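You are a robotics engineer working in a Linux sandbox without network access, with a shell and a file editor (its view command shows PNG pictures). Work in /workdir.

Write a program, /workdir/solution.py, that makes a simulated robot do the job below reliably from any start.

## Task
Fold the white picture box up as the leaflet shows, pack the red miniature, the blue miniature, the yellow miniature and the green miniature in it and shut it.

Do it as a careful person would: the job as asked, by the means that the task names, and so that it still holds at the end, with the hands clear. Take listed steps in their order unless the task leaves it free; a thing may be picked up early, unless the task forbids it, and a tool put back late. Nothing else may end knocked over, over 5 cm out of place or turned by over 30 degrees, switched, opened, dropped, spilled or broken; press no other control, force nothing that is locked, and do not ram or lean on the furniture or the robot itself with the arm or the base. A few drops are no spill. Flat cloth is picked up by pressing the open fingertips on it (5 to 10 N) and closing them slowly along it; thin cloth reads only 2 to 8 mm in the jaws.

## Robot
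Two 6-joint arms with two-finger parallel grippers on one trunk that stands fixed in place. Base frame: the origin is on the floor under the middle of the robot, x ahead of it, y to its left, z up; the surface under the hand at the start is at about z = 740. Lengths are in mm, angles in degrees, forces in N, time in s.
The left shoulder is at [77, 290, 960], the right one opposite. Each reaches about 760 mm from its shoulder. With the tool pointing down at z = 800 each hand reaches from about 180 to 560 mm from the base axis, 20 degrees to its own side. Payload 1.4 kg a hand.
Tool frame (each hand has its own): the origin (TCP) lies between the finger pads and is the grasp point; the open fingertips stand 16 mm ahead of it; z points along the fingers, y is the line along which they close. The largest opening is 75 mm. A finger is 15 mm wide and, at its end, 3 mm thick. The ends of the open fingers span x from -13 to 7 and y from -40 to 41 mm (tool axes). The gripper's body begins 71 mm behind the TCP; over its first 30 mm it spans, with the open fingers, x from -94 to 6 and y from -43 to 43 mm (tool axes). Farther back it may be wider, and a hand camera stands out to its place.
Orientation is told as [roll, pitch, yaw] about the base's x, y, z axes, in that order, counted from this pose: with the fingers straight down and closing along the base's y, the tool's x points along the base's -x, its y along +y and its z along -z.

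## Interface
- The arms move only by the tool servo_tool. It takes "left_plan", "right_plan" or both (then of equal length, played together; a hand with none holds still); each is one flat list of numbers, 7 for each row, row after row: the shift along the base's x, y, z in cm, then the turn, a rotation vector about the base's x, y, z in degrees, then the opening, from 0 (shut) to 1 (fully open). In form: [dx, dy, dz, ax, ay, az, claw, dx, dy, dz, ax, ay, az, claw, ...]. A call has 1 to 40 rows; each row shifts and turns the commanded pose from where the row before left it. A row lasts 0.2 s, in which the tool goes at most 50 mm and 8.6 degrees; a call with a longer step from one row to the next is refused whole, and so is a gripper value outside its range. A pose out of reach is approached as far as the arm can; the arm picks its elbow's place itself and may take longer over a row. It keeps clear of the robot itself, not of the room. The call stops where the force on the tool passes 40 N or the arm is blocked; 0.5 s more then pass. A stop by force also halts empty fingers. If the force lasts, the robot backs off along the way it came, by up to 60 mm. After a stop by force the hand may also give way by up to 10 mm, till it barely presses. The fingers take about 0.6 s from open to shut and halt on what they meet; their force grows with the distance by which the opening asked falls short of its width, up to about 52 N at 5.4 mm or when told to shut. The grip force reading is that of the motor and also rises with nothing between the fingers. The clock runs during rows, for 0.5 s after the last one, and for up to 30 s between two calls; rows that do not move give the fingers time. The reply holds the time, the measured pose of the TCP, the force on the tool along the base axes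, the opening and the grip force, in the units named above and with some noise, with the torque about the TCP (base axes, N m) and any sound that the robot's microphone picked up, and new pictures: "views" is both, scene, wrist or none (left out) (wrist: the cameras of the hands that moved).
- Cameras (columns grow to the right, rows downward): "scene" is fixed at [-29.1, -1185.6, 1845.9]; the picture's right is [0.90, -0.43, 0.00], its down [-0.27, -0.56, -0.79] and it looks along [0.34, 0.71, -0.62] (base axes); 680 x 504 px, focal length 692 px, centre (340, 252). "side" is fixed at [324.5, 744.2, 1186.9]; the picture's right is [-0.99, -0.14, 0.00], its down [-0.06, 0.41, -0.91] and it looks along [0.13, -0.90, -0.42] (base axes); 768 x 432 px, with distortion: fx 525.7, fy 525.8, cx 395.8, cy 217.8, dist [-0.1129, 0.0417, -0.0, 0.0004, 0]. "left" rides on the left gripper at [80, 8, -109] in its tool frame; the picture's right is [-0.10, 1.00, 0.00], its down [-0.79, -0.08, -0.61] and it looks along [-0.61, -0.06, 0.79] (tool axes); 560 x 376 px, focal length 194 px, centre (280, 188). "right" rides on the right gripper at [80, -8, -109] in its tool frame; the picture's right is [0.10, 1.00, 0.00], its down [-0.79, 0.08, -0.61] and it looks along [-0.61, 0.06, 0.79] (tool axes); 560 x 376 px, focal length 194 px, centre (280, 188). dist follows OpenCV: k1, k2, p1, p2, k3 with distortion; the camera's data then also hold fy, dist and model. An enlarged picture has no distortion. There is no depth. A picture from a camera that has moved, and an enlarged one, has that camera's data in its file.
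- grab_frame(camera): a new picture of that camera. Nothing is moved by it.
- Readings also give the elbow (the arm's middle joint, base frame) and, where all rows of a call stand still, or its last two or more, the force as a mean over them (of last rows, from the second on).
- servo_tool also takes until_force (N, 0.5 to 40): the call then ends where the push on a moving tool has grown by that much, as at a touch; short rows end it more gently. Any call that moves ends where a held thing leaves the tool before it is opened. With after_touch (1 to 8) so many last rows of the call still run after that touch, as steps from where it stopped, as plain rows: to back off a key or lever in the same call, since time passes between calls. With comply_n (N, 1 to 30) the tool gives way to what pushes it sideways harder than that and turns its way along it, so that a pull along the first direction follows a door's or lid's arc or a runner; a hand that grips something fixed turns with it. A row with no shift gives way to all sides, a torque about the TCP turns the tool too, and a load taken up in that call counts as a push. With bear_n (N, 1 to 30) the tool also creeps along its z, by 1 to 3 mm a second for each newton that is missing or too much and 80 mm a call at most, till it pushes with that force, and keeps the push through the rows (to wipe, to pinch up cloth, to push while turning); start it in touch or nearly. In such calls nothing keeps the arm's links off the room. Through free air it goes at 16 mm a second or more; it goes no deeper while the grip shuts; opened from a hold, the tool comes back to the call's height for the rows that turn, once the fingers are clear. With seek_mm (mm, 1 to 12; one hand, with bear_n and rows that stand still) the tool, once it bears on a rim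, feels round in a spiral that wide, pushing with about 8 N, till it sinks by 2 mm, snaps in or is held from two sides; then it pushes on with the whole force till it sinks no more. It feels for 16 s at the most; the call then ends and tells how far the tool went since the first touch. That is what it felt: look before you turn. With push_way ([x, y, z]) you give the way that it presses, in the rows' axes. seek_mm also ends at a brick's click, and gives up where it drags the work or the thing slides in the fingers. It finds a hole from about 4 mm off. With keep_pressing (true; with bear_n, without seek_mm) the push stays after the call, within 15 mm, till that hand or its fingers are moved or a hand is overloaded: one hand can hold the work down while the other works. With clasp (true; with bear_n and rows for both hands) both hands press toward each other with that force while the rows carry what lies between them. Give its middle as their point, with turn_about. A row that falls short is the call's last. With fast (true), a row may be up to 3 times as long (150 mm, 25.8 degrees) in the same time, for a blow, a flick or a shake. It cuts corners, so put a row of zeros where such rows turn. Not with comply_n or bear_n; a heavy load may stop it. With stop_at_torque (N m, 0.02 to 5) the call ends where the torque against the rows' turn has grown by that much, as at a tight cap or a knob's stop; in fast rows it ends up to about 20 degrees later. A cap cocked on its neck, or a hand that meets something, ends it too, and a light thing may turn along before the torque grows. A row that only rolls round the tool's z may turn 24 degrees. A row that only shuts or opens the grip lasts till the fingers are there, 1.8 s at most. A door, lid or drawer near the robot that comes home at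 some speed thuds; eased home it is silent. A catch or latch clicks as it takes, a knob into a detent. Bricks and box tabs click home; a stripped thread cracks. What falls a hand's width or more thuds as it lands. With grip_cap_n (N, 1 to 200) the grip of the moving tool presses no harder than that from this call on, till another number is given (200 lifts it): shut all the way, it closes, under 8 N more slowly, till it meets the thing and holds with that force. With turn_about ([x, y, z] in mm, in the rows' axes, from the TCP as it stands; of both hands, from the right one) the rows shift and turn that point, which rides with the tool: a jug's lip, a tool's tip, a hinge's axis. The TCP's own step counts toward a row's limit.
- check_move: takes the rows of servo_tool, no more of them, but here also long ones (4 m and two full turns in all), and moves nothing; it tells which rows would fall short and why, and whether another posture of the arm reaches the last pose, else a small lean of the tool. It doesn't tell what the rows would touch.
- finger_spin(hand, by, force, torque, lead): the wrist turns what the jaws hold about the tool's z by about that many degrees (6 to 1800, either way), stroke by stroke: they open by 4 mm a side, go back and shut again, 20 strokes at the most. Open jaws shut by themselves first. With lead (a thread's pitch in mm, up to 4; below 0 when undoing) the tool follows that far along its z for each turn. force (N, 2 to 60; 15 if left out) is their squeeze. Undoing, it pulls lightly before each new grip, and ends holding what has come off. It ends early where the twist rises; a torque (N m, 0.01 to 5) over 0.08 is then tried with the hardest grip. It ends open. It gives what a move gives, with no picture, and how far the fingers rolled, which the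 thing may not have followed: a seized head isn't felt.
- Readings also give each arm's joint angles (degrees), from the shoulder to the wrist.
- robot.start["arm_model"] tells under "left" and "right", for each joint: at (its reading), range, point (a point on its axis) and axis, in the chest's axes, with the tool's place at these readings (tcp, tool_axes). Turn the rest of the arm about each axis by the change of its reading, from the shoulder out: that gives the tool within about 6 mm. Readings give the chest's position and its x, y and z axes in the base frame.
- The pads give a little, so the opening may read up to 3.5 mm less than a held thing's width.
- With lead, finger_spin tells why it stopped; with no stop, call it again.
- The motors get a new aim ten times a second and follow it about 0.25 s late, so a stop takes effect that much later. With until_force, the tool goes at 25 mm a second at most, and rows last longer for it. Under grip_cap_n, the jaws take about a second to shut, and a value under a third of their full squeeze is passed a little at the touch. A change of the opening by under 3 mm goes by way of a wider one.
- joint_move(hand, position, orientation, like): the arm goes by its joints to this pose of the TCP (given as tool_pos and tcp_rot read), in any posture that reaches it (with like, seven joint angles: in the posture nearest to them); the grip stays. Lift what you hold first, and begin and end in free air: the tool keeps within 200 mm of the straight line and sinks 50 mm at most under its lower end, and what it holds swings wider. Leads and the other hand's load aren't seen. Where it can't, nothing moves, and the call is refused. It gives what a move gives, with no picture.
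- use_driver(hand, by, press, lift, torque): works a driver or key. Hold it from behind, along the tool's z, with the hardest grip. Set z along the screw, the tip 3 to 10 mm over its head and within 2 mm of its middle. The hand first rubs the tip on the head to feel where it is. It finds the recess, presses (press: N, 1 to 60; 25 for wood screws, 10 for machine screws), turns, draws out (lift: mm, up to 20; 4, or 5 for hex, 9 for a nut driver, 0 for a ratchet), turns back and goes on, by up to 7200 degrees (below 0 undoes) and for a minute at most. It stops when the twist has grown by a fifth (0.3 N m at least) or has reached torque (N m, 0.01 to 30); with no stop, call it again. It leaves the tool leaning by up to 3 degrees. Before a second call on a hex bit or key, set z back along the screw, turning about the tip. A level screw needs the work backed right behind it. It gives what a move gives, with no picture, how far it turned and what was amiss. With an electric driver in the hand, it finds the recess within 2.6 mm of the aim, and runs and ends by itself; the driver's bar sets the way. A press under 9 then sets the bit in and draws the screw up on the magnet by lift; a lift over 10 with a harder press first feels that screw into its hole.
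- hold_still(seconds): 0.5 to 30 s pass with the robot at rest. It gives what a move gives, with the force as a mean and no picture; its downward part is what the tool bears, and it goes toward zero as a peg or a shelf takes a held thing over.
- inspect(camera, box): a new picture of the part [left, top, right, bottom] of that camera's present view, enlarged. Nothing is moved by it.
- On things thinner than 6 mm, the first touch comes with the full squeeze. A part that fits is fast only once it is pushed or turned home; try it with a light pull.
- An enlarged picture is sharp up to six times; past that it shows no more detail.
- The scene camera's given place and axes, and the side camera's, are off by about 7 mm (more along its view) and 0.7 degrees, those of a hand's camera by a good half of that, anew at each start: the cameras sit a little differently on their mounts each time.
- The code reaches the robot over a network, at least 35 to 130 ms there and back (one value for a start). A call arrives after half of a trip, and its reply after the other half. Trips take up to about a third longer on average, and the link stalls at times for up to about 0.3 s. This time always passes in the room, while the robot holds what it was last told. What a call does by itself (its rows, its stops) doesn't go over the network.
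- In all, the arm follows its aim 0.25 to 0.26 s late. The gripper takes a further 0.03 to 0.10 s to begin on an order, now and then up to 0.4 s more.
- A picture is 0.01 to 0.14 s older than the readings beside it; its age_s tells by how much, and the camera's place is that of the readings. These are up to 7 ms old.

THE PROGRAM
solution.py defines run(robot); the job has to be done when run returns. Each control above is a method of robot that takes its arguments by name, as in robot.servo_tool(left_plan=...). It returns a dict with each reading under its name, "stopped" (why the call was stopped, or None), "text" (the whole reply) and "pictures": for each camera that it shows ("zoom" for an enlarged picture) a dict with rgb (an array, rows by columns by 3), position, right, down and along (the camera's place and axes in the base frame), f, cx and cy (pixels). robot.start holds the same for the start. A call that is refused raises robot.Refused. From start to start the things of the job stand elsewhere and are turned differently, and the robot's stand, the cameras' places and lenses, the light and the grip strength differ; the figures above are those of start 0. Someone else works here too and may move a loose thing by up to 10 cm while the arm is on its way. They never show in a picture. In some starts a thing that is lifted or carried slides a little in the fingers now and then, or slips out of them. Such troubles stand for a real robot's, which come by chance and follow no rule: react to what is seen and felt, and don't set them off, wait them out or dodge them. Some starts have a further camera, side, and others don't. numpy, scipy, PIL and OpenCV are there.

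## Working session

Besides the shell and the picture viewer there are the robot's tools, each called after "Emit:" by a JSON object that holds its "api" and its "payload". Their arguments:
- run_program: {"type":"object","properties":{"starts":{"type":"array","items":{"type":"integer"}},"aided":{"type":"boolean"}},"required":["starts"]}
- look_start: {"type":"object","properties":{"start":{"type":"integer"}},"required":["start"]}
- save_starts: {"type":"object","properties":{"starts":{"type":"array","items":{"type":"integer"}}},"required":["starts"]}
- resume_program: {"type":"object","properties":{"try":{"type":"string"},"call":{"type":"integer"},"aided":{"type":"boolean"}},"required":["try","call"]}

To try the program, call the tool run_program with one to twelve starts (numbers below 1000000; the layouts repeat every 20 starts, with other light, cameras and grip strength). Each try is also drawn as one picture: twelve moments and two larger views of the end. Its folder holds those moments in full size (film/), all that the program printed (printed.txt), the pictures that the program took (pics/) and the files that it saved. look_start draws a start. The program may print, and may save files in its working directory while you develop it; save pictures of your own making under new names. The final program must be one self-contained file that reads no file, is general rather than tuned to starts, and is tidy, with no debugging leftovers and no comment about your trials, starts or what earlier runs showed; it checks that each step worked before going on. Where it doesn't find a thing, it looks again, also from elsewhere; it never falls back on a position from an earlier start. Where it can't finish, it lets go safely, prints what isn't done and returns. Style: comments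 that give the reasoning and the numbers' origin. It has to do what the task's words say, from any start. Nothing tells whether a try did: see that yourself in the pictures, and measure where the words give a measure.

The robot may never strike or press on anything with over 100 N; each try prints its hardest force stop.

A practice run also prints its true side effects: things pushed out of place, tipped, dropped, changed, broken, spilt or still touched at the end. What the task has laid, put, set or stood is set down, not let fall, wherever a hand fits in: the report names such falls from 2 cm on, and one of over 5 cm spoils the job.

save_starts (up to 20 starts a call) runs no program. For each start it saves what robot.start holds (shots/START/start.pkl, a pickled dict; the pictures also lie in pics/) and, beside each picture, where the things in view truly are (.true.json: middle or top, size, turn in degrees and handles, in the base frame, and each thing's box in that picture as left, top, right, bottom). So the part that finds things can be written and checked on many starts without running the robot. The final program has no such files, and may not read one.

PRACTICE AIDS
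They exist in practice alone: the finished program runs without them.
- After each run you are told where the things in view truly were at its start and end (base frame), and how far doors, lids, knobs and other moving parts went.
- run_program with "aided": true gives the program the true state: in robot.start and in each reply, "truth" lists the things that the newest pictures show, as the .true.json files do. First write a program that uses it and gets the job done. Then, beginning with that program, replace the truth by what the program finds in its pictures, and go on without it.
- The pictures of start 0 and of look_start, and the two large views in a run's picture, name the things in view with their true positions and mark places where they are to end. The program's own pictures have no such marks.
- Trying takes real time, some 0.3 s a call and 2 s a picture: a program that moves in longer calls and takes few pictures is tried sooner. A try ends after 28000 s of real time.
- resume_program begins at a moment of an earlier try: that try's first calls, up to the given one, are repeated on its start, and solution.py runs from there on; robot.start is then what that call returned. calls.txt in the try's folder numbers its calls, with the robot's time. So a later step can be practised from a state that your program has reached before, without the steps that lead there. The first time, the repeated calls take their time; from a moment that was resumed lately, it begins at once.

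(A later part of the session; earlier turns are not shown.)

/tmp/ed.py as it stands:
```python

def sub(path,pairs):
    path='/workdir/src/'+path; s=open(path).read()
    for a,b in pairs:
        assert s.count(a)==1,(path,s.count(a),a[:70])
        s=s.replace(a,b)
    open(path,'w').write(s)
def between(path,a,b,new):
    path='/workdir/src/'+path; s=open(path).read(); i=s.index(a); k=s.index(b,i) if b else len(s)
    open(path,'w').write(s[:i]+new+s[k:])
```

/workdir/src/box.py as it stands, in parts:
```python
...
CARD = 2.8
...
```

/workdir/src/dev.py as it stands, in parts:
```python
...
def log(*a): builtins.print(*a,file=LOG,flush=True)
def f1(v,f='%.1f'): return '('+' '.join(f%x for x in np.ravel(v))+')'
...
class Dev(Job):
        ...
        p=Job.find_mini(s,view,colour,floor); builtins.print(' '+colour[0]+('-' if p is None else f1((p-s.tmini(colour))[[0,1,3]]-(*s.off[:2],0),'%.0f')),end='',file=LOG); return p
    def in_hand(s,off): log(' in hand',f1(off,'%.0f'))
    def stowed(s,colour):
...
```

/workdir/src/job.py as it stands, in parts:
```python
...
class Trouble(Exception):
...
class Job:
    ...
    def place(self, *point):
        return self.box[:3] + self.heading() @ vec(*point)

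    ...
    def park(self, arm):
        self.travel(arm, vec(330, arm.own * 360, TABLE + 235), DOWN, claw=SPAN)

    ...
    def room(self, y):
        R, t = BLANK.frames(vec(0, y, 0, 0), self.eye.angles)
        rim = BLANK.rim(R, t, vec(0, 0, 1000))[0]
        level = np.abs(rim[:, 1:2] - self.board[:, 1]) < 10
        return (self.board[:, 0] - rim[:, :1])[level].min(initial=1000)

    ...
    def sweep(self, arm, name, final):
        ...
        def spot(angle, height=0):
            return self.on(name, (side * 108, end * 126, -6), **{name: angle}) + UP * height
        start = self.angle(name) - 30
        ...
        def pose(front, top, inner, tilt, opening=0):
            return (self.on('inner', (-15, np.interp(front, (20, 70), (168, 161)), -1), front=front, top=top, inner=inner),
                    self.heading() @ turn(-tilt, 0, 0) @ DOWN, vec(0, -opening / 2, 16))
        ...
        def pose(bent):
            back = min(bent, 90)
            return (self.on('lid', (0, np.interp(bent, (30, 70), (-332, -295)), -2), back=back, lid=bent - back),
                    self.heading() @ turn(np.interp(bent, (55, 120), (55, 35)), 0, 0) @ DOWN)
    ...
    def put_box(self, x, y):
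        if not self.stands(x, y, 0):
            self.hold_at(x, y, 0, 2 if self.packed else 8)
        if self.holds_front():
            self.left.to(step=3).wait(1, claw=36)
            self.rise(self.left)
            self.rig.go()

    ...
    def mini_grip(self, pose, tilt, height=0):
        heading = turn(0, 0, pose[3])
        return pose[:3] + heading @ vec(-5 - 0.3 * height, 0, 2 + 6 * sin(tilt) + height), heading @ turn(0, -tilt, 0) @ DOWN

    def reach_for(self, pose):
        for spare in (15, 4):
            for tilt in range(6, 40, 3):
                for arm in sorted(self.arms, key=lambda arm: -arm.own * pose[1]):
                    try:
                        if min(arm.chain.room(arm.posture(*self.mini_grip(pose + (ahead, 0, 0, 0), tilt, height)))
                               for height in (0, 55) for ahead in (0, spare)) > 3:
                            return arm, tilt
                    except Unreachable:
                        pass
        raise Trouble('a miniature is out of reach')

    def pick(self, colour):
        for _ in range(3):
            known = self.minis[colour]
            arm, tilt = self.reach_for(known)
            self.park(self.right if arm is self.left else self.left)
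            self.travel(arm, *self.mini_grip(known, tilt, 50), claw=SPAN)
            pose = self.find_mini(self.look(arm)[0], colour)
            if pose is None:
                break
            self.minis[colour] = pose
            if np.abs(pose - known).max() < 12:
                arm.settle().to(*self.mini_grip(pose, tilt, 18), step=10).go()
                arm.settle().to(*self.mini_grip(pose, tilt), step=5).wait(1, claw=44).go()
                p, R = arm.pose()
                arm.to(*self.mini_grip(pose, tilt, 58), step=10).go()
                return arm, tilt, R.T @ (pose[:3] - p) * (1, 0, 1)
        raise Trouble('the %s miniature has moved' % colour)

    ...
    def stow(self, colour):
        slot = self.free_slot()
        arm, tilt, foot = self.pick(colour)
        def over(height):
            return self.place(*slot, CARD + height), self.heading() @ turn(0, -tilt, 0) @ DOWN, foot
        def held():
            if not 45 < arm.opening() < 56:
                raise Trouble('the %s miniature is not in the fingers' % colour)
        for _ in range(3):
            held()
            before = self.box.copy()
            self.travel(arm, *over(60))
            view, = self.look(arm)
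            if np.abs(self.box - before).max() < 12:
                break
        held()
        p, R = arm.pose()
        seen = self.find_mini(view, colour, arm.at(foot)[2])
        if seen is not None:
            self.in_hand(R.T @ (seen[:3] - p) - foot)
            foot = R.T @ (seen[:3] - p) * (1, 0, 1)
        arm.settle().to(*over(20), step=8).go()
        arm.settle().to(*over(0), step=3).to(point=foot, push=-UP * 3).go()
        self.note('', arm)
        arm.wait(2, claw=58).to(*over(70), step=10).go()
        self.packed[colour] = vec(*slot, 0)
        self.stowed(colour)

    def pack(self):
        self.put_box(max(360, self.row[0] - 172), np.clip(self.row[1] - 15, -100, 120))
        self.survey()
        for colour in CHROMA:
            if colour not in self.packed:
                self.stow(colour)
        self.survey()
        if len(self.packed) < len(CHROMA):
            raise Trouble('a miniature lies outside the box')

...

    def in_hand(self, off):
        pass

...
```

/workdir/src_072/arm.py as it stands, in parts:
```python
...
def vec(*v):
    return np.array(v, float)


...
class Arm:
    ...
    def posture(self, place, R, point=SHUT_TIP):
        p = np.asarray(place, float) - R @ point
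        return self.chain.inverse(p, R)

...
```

```bash
cd /workdir && python3 - <<'E'
exec(open('/tmp/ed.py').read())
between('job.py',"    def reach_for(self","    def pick(",'''    def reach_for(self, pose, slot):
        poses = pose, vec(*self.place(*slot, CARD), self.box[3])
        for spare in (15, 4):
            for tilt in range(6, 40, 3):
                for arm in sorted(self.arms, key=lambda arm: -arm.own * pose[1]):
                    try:
                        if min(arm.chain.room(arm.posture(*self.mini_grip(end + (ahead, 0, 0, 0), tilt, height)))
                               for end in poses for height in (0, 70) for ahead in (0, spare)) > 3:
                            return arm, tilt
                    except Unreachable:
                        pass
        raise Trouble('a miniature is out of reach')

''')
sub('job.py',[("def pick(self, colour):","def pick(self, colour, slot):"),("self.reach_for(known)","self.reach_for(known, slot)"),("self.pick(colour)","self.pick(colour, slot)"),
("""        self.put_box(max(360, self.row[0] - 172), np.clip(self.row[1] - 15, -100, 120))
""","""        x = max(360, self.row[0] - 172)
        self.put_box(x, np.clip(self.row[1] - 15, max(-80, x - 450), 120))
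"""),
("(side * 108, end * 126, -6)","(side * np.interp(angle, (-10, 25), (117, 108)), end * 126, -6)"),
("""            self.park(self.right if arm is self.left else self.left)
""","""            self.park(self.right if arm is self.left else self.left)
            self.chose(arm, tilt, known)
"""),("    def in_hand(self, off):","    def chose(self, *a):\n        pass\n\n    def in_hand(self, off):")])
sub('dev.py',[("    def in_hand(","    def chose(s,arm,tilt,p): log('  PICK',arm.name,tilt,f1(p[:2],'%.0f'))\n    def in_hand(")])
E
./mk 4 >/dev/null; sed -i 's/| sed "s\/^\/$n: \/" | head -7; done/| sed "s\/^\/$n: \/" | head -7; echo -n "$n:" $(grep PICK \/tmp\/dry\/log.txt | cut -c8- | sed "s\/eft\/\/;s\/ight\/\/") " | "; done/' dryall; ./dryall
```

```text
0: r 30 (628 -98) r 39 (626 -16) l 33 (624 66) l 24 (622 148)  | 1: l 6 (534 132) l 15 (535 50) r 18 (537 -32) r 9 (538 -114)  | 2: l 12 (573 170) l 9 (567 252) l 6 (561 334) l 9 (555 415)  | 3: r 18 (576 -104) r 27 (574 -22) l 21 (572 60) l 12 (570 142)  | 4: r 15 (573 -113) r 30 (585 -31) l 27 (596 50) l 21 (607 131)  | 5: WARN ('stand', 'left', ('fold_ears', 'tuck', 'sweep')) 157
5: WARN ('stand', 'right', ('fold_ears', 'tuck', 'sweep')) 157
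5: l 18 (540 29) r 15 (533 -53) r 6 (526 -135) r 6 (519 -216)  | 6: l 12 (576 225) l 15 (575 143) l 21 (573 61) r 27 (572 -21)  | 7: r 15 (535 -43) l 18 (546 39) l 12 (557 120) l 9 (568 201)  | 8: l 6 (538 143) l 15 (538 61) r 18 (538 -21) r 9 (538 -103)  | 9: l 6 (537 141) l 12 (532 59) r 15 (526 -22) r 6 (521 -104)  | 10: r 9 (558 -174) r 12 (546 -93) r 18 (534 -12) l 9 (522 69)  | 11: l 15 (579 160) l 21 (576 78) r 30 (574 -4) r 18 (571 -86)  | 12: l 21 (590 104) l 27 (582 22) r 21 (574 -59) r 12 (566 -141)  | 13: l 15 (543 68) r 21 (538 -14) r 9 (534 -96) r 6 (529 -177)  | 14: WARN ('stand', 'left', ('fold_ears', 'tuck', 'sweep')) 150
14: WARN ('stand', 'right', ('fold_ears', 'tuck', 'sweep')) 150
14: l 15 (560 106) l 18 (545 25) r 12 (531 -56) r 6 (516 -136)  | 15: WARN ('gap', 'left', ('fold_far_side', 'crease', 'slide', 'drag')) 34
15: WARN ('gap', 'right', ('fold_far_side', 'crease', 'slide', 'drag')) 44
15: l 9 (568 206) l 15 (575 124) l 27 (582 42) r 27 (589 -39)  | 16: WARN ('armcard', 'right', ('pack', 'stow', 'pick')) -1
16: l 36 (635 53) r 39 (627 -29) r 27 (620 -110) r 21 (613 -192)  | 17: l 21 (594 114) l 27 (586 32) r 24 (578 -49) r 15 (570 -131)  | 18: WARN ('armcard', 'right', ('pack', 'stow', 'pick')) -1
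18: r 6 (553 -229) r 9 (548 -147) r 15 (543 -65) l 18 (538 17)  | 19: l 9 (558 151) l 15 (549 69) r 21 (541 -12) r 9 (532 -94)  | 
```

```bash
cd /workdir && ./mk 4 >/dev/null
```

```text
(no output)
```

Emit:
{"api": "run_program", "payload": {"starts": [21,22,23], "aided": true}}

```text
start 21: the program ran to its end; ended at 1008 s after 563 calls; force stops 0; side effects: none; picture: runs/074_start21/film.png
truly, at the start (base frame, mm): white picture box middle [299.0, 62.0, 741.0], turned -162.0 degrees; red miniature middle [534.0, 132.0, 754.0], turned -86.0 degrees; white picture box inside top [300.0, 61.0, 743.0], turned -162.0 degrees; blue miniature middle [535.0, 50.0, 754.0], turned -91.0 degrees; yellow miniature middle [537.0, -32.0, 754.0], turned -88.0 degrees; green miniature middle [538.0, -114.0, 754.0], turned -92.0 degrees; white picture box left front ear middle [368.0, 208.0, 741.0], turned to 0.0 degrees (shut 90.0, open 0.0); white picture box front wall middle [263.0, 173.0, 741.0], turned to -0.0 degrees (shut 90.0, open 0.0); white picture box wall top middle [256.0, 195.0, 741.0], turned to 0.0 degrees (shut 90.0, open 0.0); white picture box inner wall middle [249.0, 216.0, 741.0], turned to 0.0 degrees (shut 90.0, open 0.0); white picture box left side middle [405.0, 97.0, 741.0], turned to 0.0 degrees (shut 90.0, open 0.0); white picture box right back ear middle [229.0, -82.0, 741.0], turned to 0.0 degrees (shut 90.0, open 0.0); white picture box back wall middle [335.0, -48.0, 741.0], turned to -0.0 degrees (shut 90.0, open 0.0); white picture box right side middle [193.0, 28.0, 741.0], turned to 0.0 degrees (shut 90.0, open 0.0); white picture box right lid wing middle [273.0, -188.0, 741.0], turned to 0.0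 degrees (shut 90.0, open 0.0); white picture box right front ear middle [157.0, 140.0, 741.0], turned to 0.0 degrees (shut 90.0, open 0.0)
truly, at the end (base frame, mm): white picture box middle [363.0, -11.0, 741.0], turned 180.0 degrees; red miniature middle [403.0, -43.0, 751.0], turned -88.0 degrees; white picture box inside top [363.0, -13.0, 743.0], turned 180.0 degrees; blue miniature middle [321.0, -46.0, 751.0], turned -90.0 degrees; yellow miniature middle [400.0, 18.0, 751.0], turned -87.0 degrees; green miniature middle [327.0, 17.0, 751.0], turned -89.0 degrees; white picture box lid flap middle [361.0, -263.0, 894.0], turned to 67.8 degrees (shut 90.0, open 0.0); white picture box left lid wing middle [449.0, -199.0, 824.0], turned to 88.2 degrees (shut 90.0, open 0.0); white picture box lid middle [361.0, -208.0, 812.0], turned to 44.1 degrees (shut 90.0, open 0.0); white picture box right lid wing middle [273.0, -198.0, 824.0], turned to 86.6 degrees (shut 90.0, open 0.0); white picture box wall top middle [363.0, 83.0, 781.0], turned to 82.9 degrees (shut 90.0, open 0.0); white picture box left side middle [455.0, -12.0, 761.0], turned to 88.6 degrees (shut 90.0, open 0.0); white picture box left front ear middle [431.0, 82.0, 761.0], turned to 89.5 degrees (shut 90.0, open 0.0); white picture box inner wall middle [363.0, 79.0, 762.0], turned to 95.9 degrees (shut 90.0, open 0.0); white picture box front wall middle [363.0, 86.0, 761.0], turned to 89.3 degrees (shut 90.0, open 0.0); white picture box left back ear middle [432.0, -106.0, 761.0], turned to 86.1 degrees (shut 90.0, open 0.0)
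truly, parts that move: white picture box left front ear turns from 90 (shut) to 0 (open) degrees: 0 at the start, -7.3 to 153.8 on the way, 89.5 at the end; white picture box front wall turns from 90 (shut) to 0 (open) degrees: -0 at the start, -0.3 to 91.1 on the way, 89.3 at the end; white picture box wall top turns from 90 (shut) to 0 (open) degrees: 0 at the start, -0.4 to 88.9 on the way, 82.9 at the end; white picture box inner wall turns from 90 (shut) to 0 (open) degrees: 0 at the start, 0 to 109.7 on the way, 95.9 at the end; white picture box left side turns from 90 (shut) to 0 (open) degrees: 0 at the start, 0 to 137.7 on the way, 88.6 at the end; white picture box right back ear turns from 90 (shut) to 0 (open) degrees: 0 at the start, -1.3 to 155.3 on the way, 91.9 at the end; white picture box back wall turns from 90 (shut) to 0 (open) degrees: -0 at the start, -0.1 to 16.4 on the way, 3.8 at the end; white picture box right side turns from 90 (shut) to 0 (open) degrees: 0 at the start, 0 to 134.1 on the way, 88.6 at the end

start 22: the program ran to its end; ended at 1225 s after 760 calls; force stops 1, the hardest at 40 N; side effects: flat box is still touched; flat box front is still touched; picture: runs/074_start22/film.png
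truly, at the start (base frame, mm): white picture box middle [371.0, 78.0, 741.0], turned -165.0 degrees; red miniature middle [573.0, 170.0, 754.0], turned 97.0 degrees; white picture box inside top [371.0, 76.0, 743.0], turned -165.0 degrees; blue miniature middle [567.0, 252.0, 754.0], turned 92.0 degrees; yellow miniature middle [561.0, 334.0, 754.0], turned 95.0 degrees; green miniature middle [555.0, 415.0, 754.0], turned 91.0 degrees; white picture box right side middle [263.0, 49.0, 741.0], turned to 0.0 degrees (shut 90.0, open 0.0); white picture box right back ear middle [294.0, -63.0, 741.0], turned to 0.0 degrees (shut 90.0, open 0.0); white picture box back wall middle [401.0, -34.0, 741.0], turned to -0.0 degrees (shut 90.0, open 0.0); white picture box right front ear middle [233.0, 162.0, 741.0], turned to 0.0 degrees (shut 90.0, open 0.0); white picture box right lid wing middle [333.0, -171.0, 741.0], turned to 0.0 degrees (shut 90.0, open 0.0); white picture box front wall middle [340.0, 190.0, 741.0], turned to -0.0 degrees (shut 90.0, open 0.0); white picture box lid middle [430.0, -142.0, 741.0], turned to 0.0 degrees (shut 90.0, open 0.0); white picture box inner wall middle [328.0, 234.0, 741.0], turned to 0.0 degrees (shut 90.0, open 0.0); white picture box wall top middle [334.0, 212.0, 741.0], turned to 0.0 degrees (shut 90.0, open 0.0); white picture box left side middle [478.0, 107.0, 741.0], turned to 0.0 degrees (shut 90.0, open 0.0)
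truly, at the end (base frame, mm): white picture box middle [370.0, -132.0, 742.0], turned -175.0 degrees; red miniature middle [573.0, 170.0, 754.0], turned 97.0 degrees; white picture box inside top [370.0, -133.0, 743.0], turned -175.0 degrees; blue miniature middle [567.0, 252.0, 754.0], turned 92.0 degrees; yellow miniature middle [561.0, 334.0, 754.0], turned 95.0 degrees; green miniature middle [555.0, 415.0, 754.0], turned 91.0 degrees; white picture box front wall middle [359.0, -16.0, 743.0], turned to 5.7 degrees (shut 90.0, open 0.0); white picture box wall top middle [357.0, 5.0, 748.0], turned to 58.3 degrees (shut 90.0, open 0.0); white picture box inner wall middle [356.0, 10.0, 770.0], turned to 13.3 degrees (shut 90.0, open 0.0); white picture box left front ear middle [430.0, -30.0, 763.0], turned to 84.3 degrees (shut 90.0, open 0.0); white picture box right front ear middle [291.0, -43.0, 764.0], turned to 83.9 degrees (shut 90.0, open 0.0); white picture box left side middle [463.0, -123.0, 761.0], turned to 84.8 degrees (shut 90.0, open 0.0); white picture box right side middle [276.0, -141.0, 761.0], turned to 82.3 degrees (shut 90.0, open 0.0); white picture box right back ear middle [307.0, -231.0, 764.0], turned to 89.4 degrees (shut 90.0, open 0.0); white picture box left back ear middle [450.0, -219.0, 763.0], turned to 85.5 degrees (shut 90.0, open 0.0); white picture box back wall middle [381.0, -247.0, 742.0], turned to -0.3 degrees (shut 90.0, open 0.0)
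truly, parts that move: white picture box right side turns from 90 (shut) to 0 (open) degrees: 0 at the start, 0 to 138 on the way, 82.3 at the end; white picture box right back ear turns from 90 (shut) to 0 (open) degrees: 0 at the start, -5.5 to 150.8 on the way, 89.4 at the end; white picture box back wall turns from 90 (shut) to 0 (open) degrees: -0 at the start, -2 to 4.1 on the way, -0.3 at the end; white picture box right front ear turns from 90 (shut) to 0 (open) degrees: 0 at the start, -5.3 to 152 on the way, 83.9 at the end; white picture box right lid wing turns from 90 (shut) to 0 (open) degrees: 0 at the start, -0.1 to 12.2 on the way, 1.1 at the end; white picture box front wall turns from 90 (shut) to 0 (open) degrees: -0 at the start, -0.2 to 90.9 on the way, 5.7 at the end; white picture box lid turns from 90 (shut) to 0 (open) degrees: 0 at the start, -0.3 to 13.9 on the way, 0.1 at the end; white picture box inner wall turns from 90 (shut) to 0 (open) degrees: 0 at the start, 0 to 29.6 on the way, 13.3 at the end

start 23: the program ran to its end; ended at 654 s after 368 calls; force stops 0; side effects: none; picture: runs/074_start23/film.png
truly, at the start (base frame, mm): white picture box middle [338.0, -65.0, 741.0], turned -155.0 degrees; red miniature middle [576.0, -104.0, 754.0], turned 94.0 degrees; white picture box inside top [338.0, -66.0, 743.0], turned -155.0 degrees; blue miniature middle [574.0, -22.0, 754.0], turned 89.0 degrees; yellow miniature middle [572.0, 60.0, 754.0], turned 92.0 degrees; green miniature middle [570.0, 142.0, 754.0], turned 88.0 degrees; white picture box inner wall middle [270.0, 82.0, 741.0], turned to 0.0 degrees (shut 90.0, open 0.0); white picture box wall top middle [279.0, 62.0, 741.0], turned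 to 0.0 degrees (shut 90.0, open 0.0); white picture box front wall middle [289.0, 41.0, 741.0], turned to -0.0 degrees (shut 90.0, open 0.0); white picture box right side middle [237.0, -111.0, 741.0], turned to 0.0 degrees (shut 90.0, open 0.0); white picture box right front ear middle [188.0, -5.0, 741.0], turned to 0.0 degrees (shut 90.0, open 0.0); white picture box left front ear middle [389.0, 89.0, 741.0], turned to 0.0 degrees (shut 90.0, open 0.0); white picture box right back ear middle [285.0, -216.0, 741.0], turned to 0.0 degrees (shut 90.0, open 0.0); white picture box back wall middle [386.0, -170.0, 741.0], turned to -0.0 degrees (shut 90.0, open 0.0); white picture box left side middle [438.0, -18.0, 741.0], turned to 0.0 degrees (shut 90.0, open 0.0); white picture box right lid wing middle [342.0, -316.0, 741.0], turned to 0.0 degrees (shut 90.0, open 0.0)
truly, at the end (base frame, mm): white picture box middle [340.0, -181.0, 742.0], turned 175.0 degrees; red miniature middle [576.0, -104.0, 754.0], turned 94.0 degrees; white picture box inside top [340.0, -183.0, 743.0], turned 175.0 degrees; blue miniature middle [574.0, -22.0, 754.0], turned 89.0 degrees; yellow miniature middle [572.0, 60.0, 754.0], turned 92.0 degrees; green miniature middle [570.0, 142.0, 754.0], turned 88.0 degrees; white picture box wall top middle [351.0, -60.0, 774.0], turned to 53.5 degrees (shut 90.0, open 0.0); white picture box front wall middle [350.0, -72.0, 756.0], turned to 49.0 degrees (shut 90.0, open 0.0); white picture box inner wall middle [351.0, -66.0, 796.0], turned to 1.5 degrees (shut 90.0, open 0.0); white picture box right front ear middle [279.0, -82.0, 764.0], turned to 89.6 degrees (shut 90.0, open 0.0); white picture box left front ear middle [419.0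, -96.0, 764.0], turned to 91.0 degrees (shut 90.0, open 0.0); white picture box right side middle [246.0, -172.0, 761.0], turned to 82.1 degrees (shut 90.0, open 0.0); white picture box left side middle [434.0, -190.0, 761.0], turned to 82.1 degrees (shut 90.0, open 0.0); drying board middle [573.0, 19.0, 743.0], turned 91.0 degrees; white picture box right back ear middle [259.0, -267.0, 764.0], turned to 90.3 degrees (shut 90.0, open 0.0); white picture box lid middle [318.0, -407.0, 741.0], turned to 0.8 degrees (shut 90.0, open 0.0)
truly, parts that move: white picture box inner wall turns from 90 (shut) to 0 (open) degrees: 0 at the start, 0 to 12 on the way, 1.5 at the end; white picture box wall top turns from 90 (shut) to 0 (open) degrees: 0 at the start, -0.2 to 94.1 on the way, 53.5 at the end; white picture box front wall turns from 90 (shut) to 0 (open) degrees: -0 at the start, -0.1 to 91.4 on the way, 49 at the end; white picture box right side turns from 90 (shut) to 0 (open) degrees: 0 at the start, 0 to 137.7 on the way, 82.1 at the end; white picture box right front ear turns from 90 (shut) to 0 (open) degrees: 0 at the start, -4.8 to 150.9 on the way, 89.6 at the end; white picture box left front ear turns from 90 (shut) to 0 (open) degrees: 0 at the start, -7.2 to 153.1 on the way, 91 at the end; white picture box right back ear turns from 90 (shut) to 0 (open) degrees: 0 at the start, -5 to 153.4 on the way, 90.3 at the end; white picture box back wall turns from 90 (shut) to 0 (open) degrees: -0 at the start, -1 to 4.3 on the way, -0.9 at the end
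```

```bash
cd /workdir; for s in 21 22 23; do grep -E "^==|TROUBLE|CRASH" $(./last $s)/log.txt | cut -c1-140; done
```

```text
== locate #0 07:06:53 t=0
== calibrate #0 07:06:54 t=0
== find_board #9 07:07:13 t=11
== fold_near_side #123 07:13:47 t=196
== fold_ears #201 07:18:23 t=332
== roll_front #289 07:22:35 t=511
== seat #340 07:24:37 t=588
== raise_lid #345 07:24:53 t=601
TROUBLE #365 Trouble('the lid does not stay up') ['raise_lid']
TROUBLE #387 Trouble('the lid does not stay up') ['raise_lid']
== fold_near_wing #393 07:27:38 t=709
== fold_far_wing #419 07:29:09 t=778
== fold_flap #434 07:30:11 t=825
== pack #447 07:31:14 t=859
 g- g(-4 -5 7) b- b-TROUBLE #515 Trouble('the blue miniature is not to be seen') ['pack', 'survey']
 b- b-TROUBLE #531 Trouble('the blue miniature is not to be seen') ['pack', 'survey']
 g- g(-3 -8 -1) b- b-TROUBLE #547 Trouble('the blue miniature is not to be seen') ['pack', 'survey']
 g- g(-3 -9 0) b- b-TROUBLE #563 Trouble('the blue miniature is not to be seen') ['pack', 'survey']
CRASH RuntimeError('enough')
== end #563 07:34:17
== locate #0 07:06:51 t=0
== calibrate #0 07:06:52 t=0
== find_board #9 07:07:09 t=12
TROUBLE #255 Trouble('the side+ does not stay up') ['fold_far_side', 'crease']
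TROUBLE #403 Trouble('the side+ does not stay up') ['fold_far_side', 'crease']
== fold_near_side #441 07:24:52 t=662
== fold_ears #516 07:27:54 t=799
== roll_front #578 07:30:38 t=933
TROUBLE #629 Trouble('the front stands at 13 degrees') ['roll_front', 'check']
TROUBLE #685 Trouble('the front stands at 16 degrees') ['roll_front', 'check']
== seat #741 07:36:55 t=1168
== raise_lid #746 07:37:10 t=1189
TROUBLE #750 Trouble('the front wall is not in the fingers') ['raise_lid', 'hold_at', 'take_front']
TROUBLE #760 Trouble('the front wall is not in the fingers') ['raise_lid', 'hold_at', 'take_front']
CRASH RuntimeError('enough')
== end #760 07:37:50
== locate #0 07:06:51 t=0
== calibrate #0 07:06:52 t=0
== find_board #9 07:07:13 t=12
== fold_near_side #113 07:13:18 t=186
== fold_ears #187 07:17:50 t=320
== roll_front #262 07:21:55 t=475
== seat #313 07:23:42 t=548
== raise_lid #319 07:24:00 t=561
TROUBLE #323 Trouble('the front wall is not in the fingers') ['raise_lid', 'hold_at', 'take_front']
TROUBLE #332 Trouble('the front wall is not in the fingers') ['raise_lid', 'hold_at', 'take_front']
TROUBLE #341 Trouble('the front wall is not in the fingers') ['raise_lid', 'hold_at', 'take_front']
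TROUBLE #350 Trouble('the front wall is not in the fingers') ['raise_lid', 'hold_at', 'take_front']
TROUBLE #359 Trouble('the front wall is not in the fingers') ['raise_lid', 'hold_at', 'take_front']
TROUBLE #368 Trouble('the front wall is not in the fingers') ['raise_lid', 'hold_at', 'take_front']
CRASH RuntimeError('enough')
== end #368 07:25:45
```

```bash
cd /workdir
cut -c1-150 runs/074_start21/log.txt | sed 's/the held thing left the tool/HL/; s/ (left hand)/L/; s/ (right hand)/R/' | head -190
```

```text
== locate #0 07:06:53 t=0
== calibrate #0 07:06:54 t=0
v001 #3 lr 0.97 (304 64 19) off(5 2 1)  
v003 #6 lr 0.94 (307 66 19)   
v005 #9 lr 0.99 (307 65 18)   
== find_board #9 07:07:13 t=11
v007 #13 lr 0.98 (309 63 18)   
 g(2 -2 0) g(3 -1 -1) y(2 -3 -1) y(1 0 0) b(2 -0 -1) b(2 1 1) r(0 1 0) r(1 2 1)== fold_far_side #13 07:07:23 t=17
v009 #17 lr 0.98 (307 65 18)   
v011 #25 lr 0.98 (344 7 0)   
v013 #29 lr 0.97 (346 8 1)   
 F(-1 1 24) F(-2 -1 25) r51/g5 r49/g2 r47/g3 r46/g6 r45/g7 r44/g9 l38/g0 l36/g1 l35/g3 l35/g10 l34/g14 r38/g4 r38/g11 r38/g11 r36/g15v014 #52 l 0.96 (
v016 #56 lr 0.96 (343 7 1)   
 F(1 2 23) F(-1 -0 25) r51/g4 r50/g3 r49/g5 r47/g6 r46/g7 r45/g9 l37/g1 l37/g11 l37/g18 r38/g10 r38/g9 r37/g9 r37/g9 r37/g23    side+=18 o36.4 g14 e (
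  >> 80 row 5L: HL
v017 #82 l 0.95 (339 8 1)  side+=10 
v019 #86 lr 0.96 (338 8 1)   
 F(-3 1 24) F(1 1 25) l37/g2 l37/g10 l37/g17 r38/g5 r38/g10 r37/g12 r37/g12 r37/g22    side+=22 o35.7 g13 e (-5 3 -4) F (3 1 23)
  >> 100 row 5L: HL
    side+=61 o32.5 g12 e (-4 -1 1) F (0 1 15)
v020 #107 l 0.87 (337 7 1)  side+=33 
v021 #110 l 0.82 (336 7 1)   
  >> 115 row 3L: HL
    side+=138 o2.4 g46 e (-6 -0 0) F (-0 -1 16)
v022 #123 l 0.93 (333 7 1)  side+=82 
== fold_near_side #123 07:13:47 t=196
v023 #126 l 0.87 (332 9 1)   
v024 #129 l 0.92 (361 3 -1)   
v025 #132 r 0.96 (360 3 -1)   
v026 #135 l 0.88 (360 3 -1)   
    side-=19 side+=77 o2.1 g59 e (0 -2 -1) F (7 -2 -2)
    side-=40 side+=71 o2.1 g59 e (2 -2 -0) F (8 -3 -2)
    side-=50 side+=68 o2.1 g59 e (4 -1 1) F (5 -4 -1)
v027 zoom side
v028 #147 l 0.82 (359 5 -1)  side-=24 
v029 #150 l 0.87 (356 5 -1)   
 F(-4 -1 25) l35/g11 l34/g16    side-=37 o33.9 g12 e (2 -1 -1) F (-6 2 17)
  >> 157 row 4L: HL
v030 #159 l 0.89 (359 4 -1)   
v031 #162 l 0.86 (358 4 -1)   
 F(-3 -1 24) l35/g13    side-=34 o33.2 g17 e (2 1 -1) F (-6 2 16)
  >> 168 row 3L: HL
v032 #170 l 0.87 (363 3 -1)   
v033 #173 l 0.86 (363 3 -1)   
 F(-7 1 23) l35/g11 l34/g27    side-=39 o32.9 g7 e (3 1 -1) F (-6 2 15)
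v034 #185 l 0.78 (363 3 -1)  side-=34 
v035 #188 l 0.76 (363 3 -1)   
  >> 191 row 3L: HL
  >> 193 row 3L: HL
    side-=134 o2.1 g45 e (16 -3 1) F (-3 1 12)
v036 #201 l 0.77 (365 5 -1) off(-2 7 0) side-=80 ERR side-+12
== fold_ears #201 07:18:23 t=332
v037 #204 r 0.91 (373 2 -1) off(6 4 0)  ERR side-+12
v038 #207 l 0.85 (374 4 -1)   
    ear+=137 o0.0 g45 e (-0 6 -2) F (-5 4 2)
    ear+=140 o0.0 g45 e (-1 1 -2) F (-3 3 0)
    ear+=142 o0.0 g45 e (-1 -1 -1) F (-5 3 0)
    ear+=144 o0.0 g46 e (1 -2 1) F (-4 3 0)
v039 #218 l 0.90 (376 3 -1)  ear+=86 
v040 #220 l 0.91 (376 3 -1)   
    ear+=146 o0.0 g46 e (-4 3 -3) F (-2 2 -0)
    ear+=148 o0.0 g45 e (-2 2 -2) F (-4 3 1)
    ear+=149 o0.0 g45 e (-2 2 -2) F (-2 2 -0)
    ear+=154 o0.0 g45 e (-0 -1 0) F (-2 2 0)
v041 #231 l 0.90 (376 3 -1)  ear+=92 
v042 #233 l 0.81 (377 1 -1)   ERR side-+11
    ear-=152 o0.0 g45 e (-4 2 -3) F (4 -1 -0)
    ear-=149 o0.0 g45 e (-2 1 -1) F (2 0 -1)
    ear-=148 o0.0 g45 e (0 -0 -0) F (3 -1 -1)
    ear-=149 o0.0 g45 e (-0 -1 -0) F (3 -0 -1)
v043 #244 l 0.82 (373 2 -1) off(6 4 0) ear-=88 
v044 #246 l 0.83 (376 2 -1)   
    ear-=158 o0.0 g46 e (1 1 -1) F (4 -1 -2)
    ear-=159 o0.0 g46 e (0 -0 0) F (3 -1 -2)
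    ear-=160 o0.0 g45 e (-0 -1 0) F (3 -1 -1)
    ear-=160 o0.0 g45 e (-1 -1 0) F (3 -2 -1)
v045 #257 l 0.79 (376 2 -1)  ear-=96 
v046 #261 l 0.91 (376 2 -1)  side-=76 side+=76 ERR side-+13
v047 #264 r 0.92 (378 1 -1)   
    heel+=137 o0.0 g46 e (-2 -6 -1) F (-8 -6 2)
    heel+=140 o0.0 g45 e (-2 -2 -1) F (-3 -2 -0)
    heel+=142 o0.0 g45 e (-1 -1 -0) F (-5 -4 0)
    heel+=146 o0.0 g45 e (0 2 -0) F (-1 -1 2)
v048 #275 r 0.93 (378 3 -1)  heel+=87 
v049 #277 r 0.86 (369 1 1) off(2 3 2)  ERR side-+10
    heel-=155 o0.0 g45 e (-0 0 -0) F (3 1 0)
    heel-=155 o0.0 g45 e (-1 0 -0) F (3 -0 1)
    heel-=155 o0.0 g45 e (-1 0 -0) F (2 -0 0)
    heel-=155 o0.0 g45 e (-1 0 -0) F (1 -0 1)
v050 #288 r 0.86 (370 1 0)  heel-=93 ERR side-+9
== roll_front #289 07:22:35 t=511
v052 #293 lr 0.88 (376 5 -1) off(9 7 0)  
v053 #298 r 0.92 (375 4 -1)  front=7 
    front=84 top=6 inner=5 ear+=92 ear-=96 side+=78 side-=92 o0.0 g38 e (-3 -1 -1) F (5 3 -2)
    front=91 top=50 inner=12 ear+=100 ear-=96 side+=78 side-=92 o0.0 g38 e (-2 -3 -1) F (-3 5 7)
    front=91 top=51 inner=12 ear+=100 ear-=96 side+=78 side-=92 o0.0 g38 e (-2 -1 1) F (-5 4 8)
    front=91 top=52 inner=14 ear+=101 ear-=96 side+=78 side-=92 o16.1 g0 e (-2 -0 0) F (2 -2 7)
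    front=91 top=53 inner=15 ear+=101 ear-=96 side+=79 side-=92 o31.8 g0 e (-2 -1 -0) F (5 -3 5)
    front=91 top=64 inner=51 ear+=97 ear-=96 side+=85 side-=92 o29.7 g0 e (-2 2 -2) F (-1 1 12)
    front=90 top=75 inner=53 ear+=95 ear-=95 side+=87 side-=87 o29.7 g0 e (-2 2 -7) F (0 -1 9)
  >> 324 row 2L: HL
  >> 327 row 2L: HL
  >> 328 row 6L: HL
  >> 329 row 5L: HL
    front=90 top=70 inner=108 ear+=90 ear-=90 side+=88 side-=88 o12.6 g2 e (0 -0 -0) F (-2 0 0)
    front=90 top=75 inner=105 ear+=90 ear-=90 side+=88 side-=88 o8.8 g30 e (2 -1 -10) F (-3 2 7)
v055 #340 lr 0.86 (379 6 -1)  top=74 inner=104 front=90 ear-=90 side-=88 side+=88 
== seat #340 07:24:37 t=588
v056 #342 l 0.93 (379 6 -0)   
  >> 343 heard: click, click
    front=91 top=89 inner=90 side+=89 o0.0 g45 e (-6 0 -6) F (-0 0 28)
== raise_lid #345 07:24:53 t=601
v057 #348 l 0.83 (380 6 -1)  top=89 inner=90 
v059 #352 lr 0.85 (361 20 0)   
v061 #355 rl 0.82 (361 20 0)   
    back=2? lid=98 flap=1 top=89 o0.0 g40 e (-1 -2 -1) F (-3 -3 -0)
v063 #365 rl 0.60 (361 23 -0)   
TROUBLE #365 Trouble('the lid does not stay up') ['raise_lid']
v065 #371 lr 0.59 (364 23 0)  lid=52 back=12 ERR lid-48 back+21
v066 #374 l 0.62 (361 24 -0)   
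v068 #378 rl 0.55 (362 22 0)   ERR lid-48
    back=12? lid=103 flap=1 top=87 o0.0 g45 e (-3 -1 0) F (-4 -3 0)
v070 #387 rl 0.61 (363 21 0)   
TROUBLE #387 Trouble('the lid does not stay up') ['raise_lid']
v072 #393 lr 0.35/0.81 (364 22 0)  lid=56 ERR lid-8
== fold_near_wing #393 07:27:38 t=709
v073 #396 l 0.84 (362 22 -0)   ERR inner-5
v075 #400 lr 0.85 (345 65 -20)  inner=95 ERR inner-7
v076 #402 r 0.81 (347 69 -20) off(12 8 0)  ERR inner-6
    back=12? lid=53 flap=-13 wing-=149 o2.1 g59 e (-1 -1 -0) F (2 2 0)
v078 #410 rl 0.81 (344 65 -20) off(9 4 -0)  ERR inner-6
v080 #415 lr 0.76 (346 66 -20)  top=84 ERR inner-5
v082 #419 lr 0.80 (347 67 -20)   ERR inner-5
== fold_far_wing #419 07:29:09 t=778
v083 #422 l 0.78 (345 67 -20)   ERR inner-5
v084 #425 r 0.83 (344 66 -20)   ERR inner-5
    back=11? lid=51 flap=-13 wing+=150 o2.1 g59 e (-2 -2 -1) F (3 2 0)
v086 #434 rl 0.88 (343 64 -20)   ERR inner-5
== fold_flap #434 07:30:11 t=825
v088 #437 lr 0.83 (334 18 20)   ERR inner-6
v089 #439 r 0.87 (335 19 20)  wing-=87 lid=52 ERR inner-5
    back=11? lid=34 flap=115 o2.1 g59 e (-3 -3 2) F (1 -2 4)
v091 #447 rl 0.83 (334 19 20)  flap=68 ERR inner-5 flap-6
== pack #447 07:31:14 t=859
v093 #450 lr 0.84 (374 -5 -0)   ERR flap-8
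v095 #455 lr 0.84 (375 -4 0)  wing+=88 lid=44 back=3 ERR flap-6
 g(2 0 -5) g(3 2 1) y(2 -1 0) y(2 1 1) b(3 1 -1) b(2 2 1) r(-1 3 1) r(0 3 1)  PICK left 9 (545 142)
v096 #458 l 0.88 (376 -4 -0)   ERR flap-6
 r(0 1 0)v097 #463 l 0.74 (379 -4 0)   ERR flap-6
 r(1 3 2) in hand (-0 1 0)
     o49.0 g58 e (0 -1 1) F (4 -3 7)
     in box (41 -29 3) -1
  PICK left 15 (549 58)
v098 #470 l 0.83 (376 -5 -0)   ERR flap-6
 b(2 0 0)v099 #475 l 0.72 (377 -5 0)   ERR flap-5
 b(2 0 0) in hand (-3 0 1)
     o49.0 g57 e (-1 -0 1) F (1 -3 7)
     in box (-42 -28 3) -2
  PICK right 21 (550 -24)
v100 #482 r 0.84 (374 -4 0)   
 y(1 2 1)v101 #487 r 0.77 (374 -2 -0)   
 y(0 -0 1) in hand (-2 1 1)
     o48.6 g58 e (-0 1 3) F (-3 -4 6)
     in box (37 30 3) 3
  PICK right 12 (553 -105)
v102 #494 r 0.91 (372 -2 0)   ERR flap-5
 g(2 2 0)v103 #499 r 0.84 (376 -3 -0)   
 g(-1 0 2) in hand (-1 2 0)
     o49.0 g58 e (-0 -1 4) F (-1 -1 8)
     in box (-36 28 3) 1
v105 #507 lr 0.80 (374 -3 0)   
 g- g- y(-5 3 -3) y(0 -0 1) b- b- r(2 2 2) r(2 -0 1)v107 #511 lr 0.83 (376 -4 0)   
 g- g- b- b-v109 #515 lr 0.83 (377 -5 0)   
 g- g(-4 -5 7) b- b-TROUBLE #515 Trouble('the blue miniature is not to be seen') ['pack', 'survey']
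v111 #519 lr 0.80 (375 -4 0)   
v113 #523 lr 0.81 (375 -3 0)   
 g- g(-2 -5 1) y(-3 1 -2) y(-0 -1 3) b- b- r(1 1 1) r(1 -1 1)v115 #527 lr 0.85 (376 -4 -0)   
 b- b-v117 #531 lr 0.80 (378 -5 0)   
 b- b-TROUBLE #531 Trouble('the blue miniature is not to be seen') ['pack', 'survey']
v119 #535 lr 0.80 (376 -4 0)   
v121 #539 lr 0.77 (375 -4 0)   ERR inner+5
 g- g- y(-4 2 -3) y(1 -1 0) b- b- r(1 2 2) r(1 -0 1)v123 #543 lr 0.82 (376 -4 -0)   ERR inner+5
 g- g- b- b-v125 #547 lr 0.83 (377 -6 0)   ERR inner+5
 g- g(-3 -8 -1) b- b-TROUBLE #547 Trouble('the blue miniature is not to be seen') ['pack', 'survey']
v127 #551 lr 0.78 (375 -5 0)   ERR inner+6
v129 #555 lr 0.78 (375 -4 0)   ERR inner+7
 g- g- y(-4 2 -3) y(1 -3 1) b- b- r(1 1 1) r(1 0 1)v131 #559 lr 0.81 (376 -5 -0)   ERR inner+7
 g- g- b- b-v133 #563 lr 0.82 (377 -6 0)   ERR inner+8
 g- g(-3 -9 0) b- b-TROUBLE #563 Trouble('the blue miniature is not to be seen') ['pack', 'survey']
CRASH RuntimeError('enough')
```

```bash
cd /workdir && cat > lg <<'E'
#!/bin/bash
# ./lg START [from-regex [to-regex]]
cd /workdir; sed -n "/${2:-.}/,/${3:-NEVER}/p" $(./last $1)/log.txt | sed 's/the held thing left the tool/HL/; s/ (left hand)/L/; s/ (right hand)/R/; s/  */ /g' | grep -v -E '^ >> [0-9]+ row [0-9]+[LR]: HL|^v[0-9]+ #[0-9]+ [lr]+ 0.[7-9][0-9] \([-0-9 ]*\) $' | cut -c1-${W:-230}
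E
./lg 22 == fold_near | head -70
```

```text
== locate #0 07:06:51 t=0
== calibrate #0 07:06:52 t=0
v001 #3 lr 0.95 (362 79 13) off(-9 1 -2) 
v003 #6 lr 0.98 (367 73 13) off(-4 -5 -2) 
== find_board #9 07:07:09 t=12
 y(9 -6 -2) y(10 -4 -2) g(15 -4 -5) g(11 0 0) r(1 -7 -3) r(-0 -7 1) b(6 -6 0) b(5 -6 -4)== fold_far_side #13 07:07:16 t=17
 F(1 -1 24) F(1 0 22) r51/g4 r50/g4 r48/g3 r47/g5 r46/g6 r45/g9 l39/g1 l37/g1 l36/g0 l35/g8 l35/g8 l32/g5 l30/g1 l28/g1 l26/g1v014 #50 l 0.96 (345 8 3) 
 F(1 -1 22) F(1 0 23) r51/g4 r49/g3 r48/g3 r47/g6 r46/g10 l37/g1 l36/g8 l36/g8 l35/g10 l35/g12 l35/g12 l30/g1 l28/g1 l26/g1v017 #74 l 0.97 (346 7 4) 
 F(-2 -1 24) F(2 1 22) r51/g4 r50/g2 r48/g4 r47/g6 r46/g7 r45/g9 l37/g1 l36/g3 l36/g9 l36/g15 r38/g2 r37/g9 r37/g14v020 #99 l 0.97 (345 6 4) 
 F(0 -1 25) F(-2 -0 23) r51/g4 r49/g3 r47/g3 r46/g5 r45/g8 r44/g7 r44/g6 r43/g10 l38/g1 l36/g1 l36/g7 l36/g14 r38/g6 r38/g10 r34/g13v027 #137 l 0.97 (337 -1 0) 
 F(1 -1 24) F(-2 -0 24) r51/g4 r49/g3 r48/g4 r46/g5 r45/g6 r45/g8 r44/g9 l38/g1 l37/g6 l37/g11 l37/g15 r39/g3 r38/g10 r38/g13 side+=18 o36.2 g13 e (-3 5 -5) F (3 -2 19)
 side+=56 o33.1 g9 e (-1 0 -1) F (2 -0 12)
v030 #172 l 0.94 (335 -2 1) side+=28 
 F(0 -0 23) l35/g4 l35/g9 l35/g8 l35/g18 side+=17 o33.3 g12 e (2 -1 -2) F (1 -2 14)
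 side+=57 o29.8 g15 e (1 -2 2) F (-1 0 15)
 F(-3 0 24) l33/g4 l33/g10 l33/g15 side+=16 o31.4 g9 e (3 1 -1) F (4 -2 11)
 F(-1 -0 24) l35/g1 l34/g6 l34/g10 l34/g15 side+=16 o33.8 g13 e (2 2 -2) F (2 -2 15)
 F(-2 1 23) l34/g1 l33/g4 l33/g9 l33/g15 side+=15 o32.0 g10 e (3 -0 -2) F (3 -2 14)
v038 #238 l 0.94 (333 -0 1) side+=24 
 F(-2 1 23) l35/g0 l33/g1 l32/g6 l32/g8 l29/g3 l27/g1 l25/g0 l23/g0 l20/g1v040 #255 l 0.94 (333 -0 1) 
TROUBLE #255 Trouble('the side+ does not stay up') ['fold_far_side', 'crease']
 F(-3 1 24) >> 264 row 1L: HL
 F(-1 -0 23) l35/g0 l33/g0 l32/g4 l31/g10 l29/g3 l27/g0 l25/g1 l23/g0 l21/g0v046 #284 l 0.95 (333 0 0) 
 F(-3 0 23) l35/g1 l34/g8 l34/g9 l34/g15 side+=16 o33.8 g13 e (1 1 -3) F (3 -1 15)
 F(-0 -1 23) l35/g1 l34/g3 l33/g8 l33/g14 side+=15 o32.6 g12 e (3 2 -2) F (4 -2 14)
 F(-2 0 24) l35/g1 l35/g8 l35/g15 side+=17 o34.4 g14 e (1 1 -3) F (3 -4 15)
 side+=56 o31.8 g14 e (0 -2 2) F (0 0 14)
v052 #334 l 0.92 (333 0 1) side+=30 
 F(-0 -1 24) l34/g5 l34/g10 l34/g14 side+=16 o32.2 g10 e (2 -0 -1) F (4 -3 11)
v054 #349 l 0.94 (332 1 1) side+=25 
 F(1 -1 23) l35/g1 l33/g3 l33/g7 l32/g14v056 #360 l 0.95 (332 2 1) 
 F(-0 -1 24) l35/g0 l33/g1 l32/g8 l32/g14v058 #371 l 0.95 (332 2 1) 
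 F(2 -2 24) l36/g0 l35/g1 l33/g3 l33/g10 l32/g13v060 #383 l 0.95 (332 1 1) 
 F(-1 -1 22) l36/g0 l35/g6 l35/g10 l35/g15 side+=18 o34.7 g14 e (1 3 -3) F (2 -2 16)
 side+=58 o31.5 g14 e (0 -1 2) F (1 0 14)
v062 #403 l 0.93 (333 3 1) side+=31 
TROUBLE #403 Trouble('the side+ does not stay up') ['fold_far_side', 'crease']
 F(-4 1 25) l34/g6 l34/g14 side+=35 o33.9 g14 e (-0 1 -3) F (3 -1 14)
 side+=76 o32.0 g8 e (-2 -1 0) F (-2 0 14)
v066 #425 l 0.88 (333 3 1) side+=41 
 >> 434 row 3L: the force on the tool passed its limit at 40 N (the readings are from after the stop)
 side+=142 o2.1 g51 e (-1 -2 5) F (-1 0 15)
v068 #441 l 0.93 (339 3 -1) side+=85 
== fold_near_side #441 07:24:52 t=662
== fold_ears #516 07:27:54 t=799
 ear+=139 o0.0 g31 e (-0 6 -2) F (-5 3 1)
 ear+=142 o0.0 g31 e (-2 0 -1) F (-5 3 1)
 ear+=146 o0.0 g31 e (0 -2 -1) F (1 0 -0)
 ear+=146 o0.0 g31 e (0 -1 -1) F (-1 1 1)
v083 #533 l 0.90 (366 2 1) ear+=87 side+=80 
 ear-=149 o0.0 g31 e (-1 4 -2) F (2 -0 0)
 ear-=152 o0.0 g31 e (-3 3 -2) F (-1 3 1)
 ear-=151 o0.0 g31 e (-1 2 -2) F (-1 1 0)
 ear-=150 o0.0 g31 e (0 -0 -1) F (0 0 1)
v085 #546 l 0.90 (367 1 1) ear-=89 
v086 #550 l 0.90 (366 2 1) side-=79 
 heel+=139 o0.0 g40 e (-2 -6 -1) F (-6 -5 1)
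 heel+=139 o0.0 g39 e (-2 -4 -2) F (-4 -3 0)
 heel+=142 o0.0 g39 e (-2 0 -1) F (-4 -3 1)
 heel+=144 o0.0 g39 e (-1 1 -1) F (-2 -2 1)
v088 #564 r 0.92 (368 2 1) heel+=86 
v089 #566 r 0.40/0.78 (369 1 1) 
 heel-=146 o0.0 g40 e (1 -2 -0) F (2 -0 1)
 heel-=148 o0.0 g39 e (-0 -1 -1) F (2 -1 1)
 heel-=150 o0.0 g39 e (-0 -1 -2) F (2 -0 1)
 heel-=151 o0.0 g39 e (-1 -0 -2) F (2 -1 0)
v090 #577 r 0.85 (368 1 1) heel-=90 
== roll_front #578 07:30:38 t=933
v093 #587 r 0.85 (360 -1 1) off(-11 -8 -2) front=5 
 front=88 top=6 inner=4 ear+=89 ear-=89 side+=81 side-=92 o0.0 g33 e (-6 -2 -0) F (3 4 -3)
```

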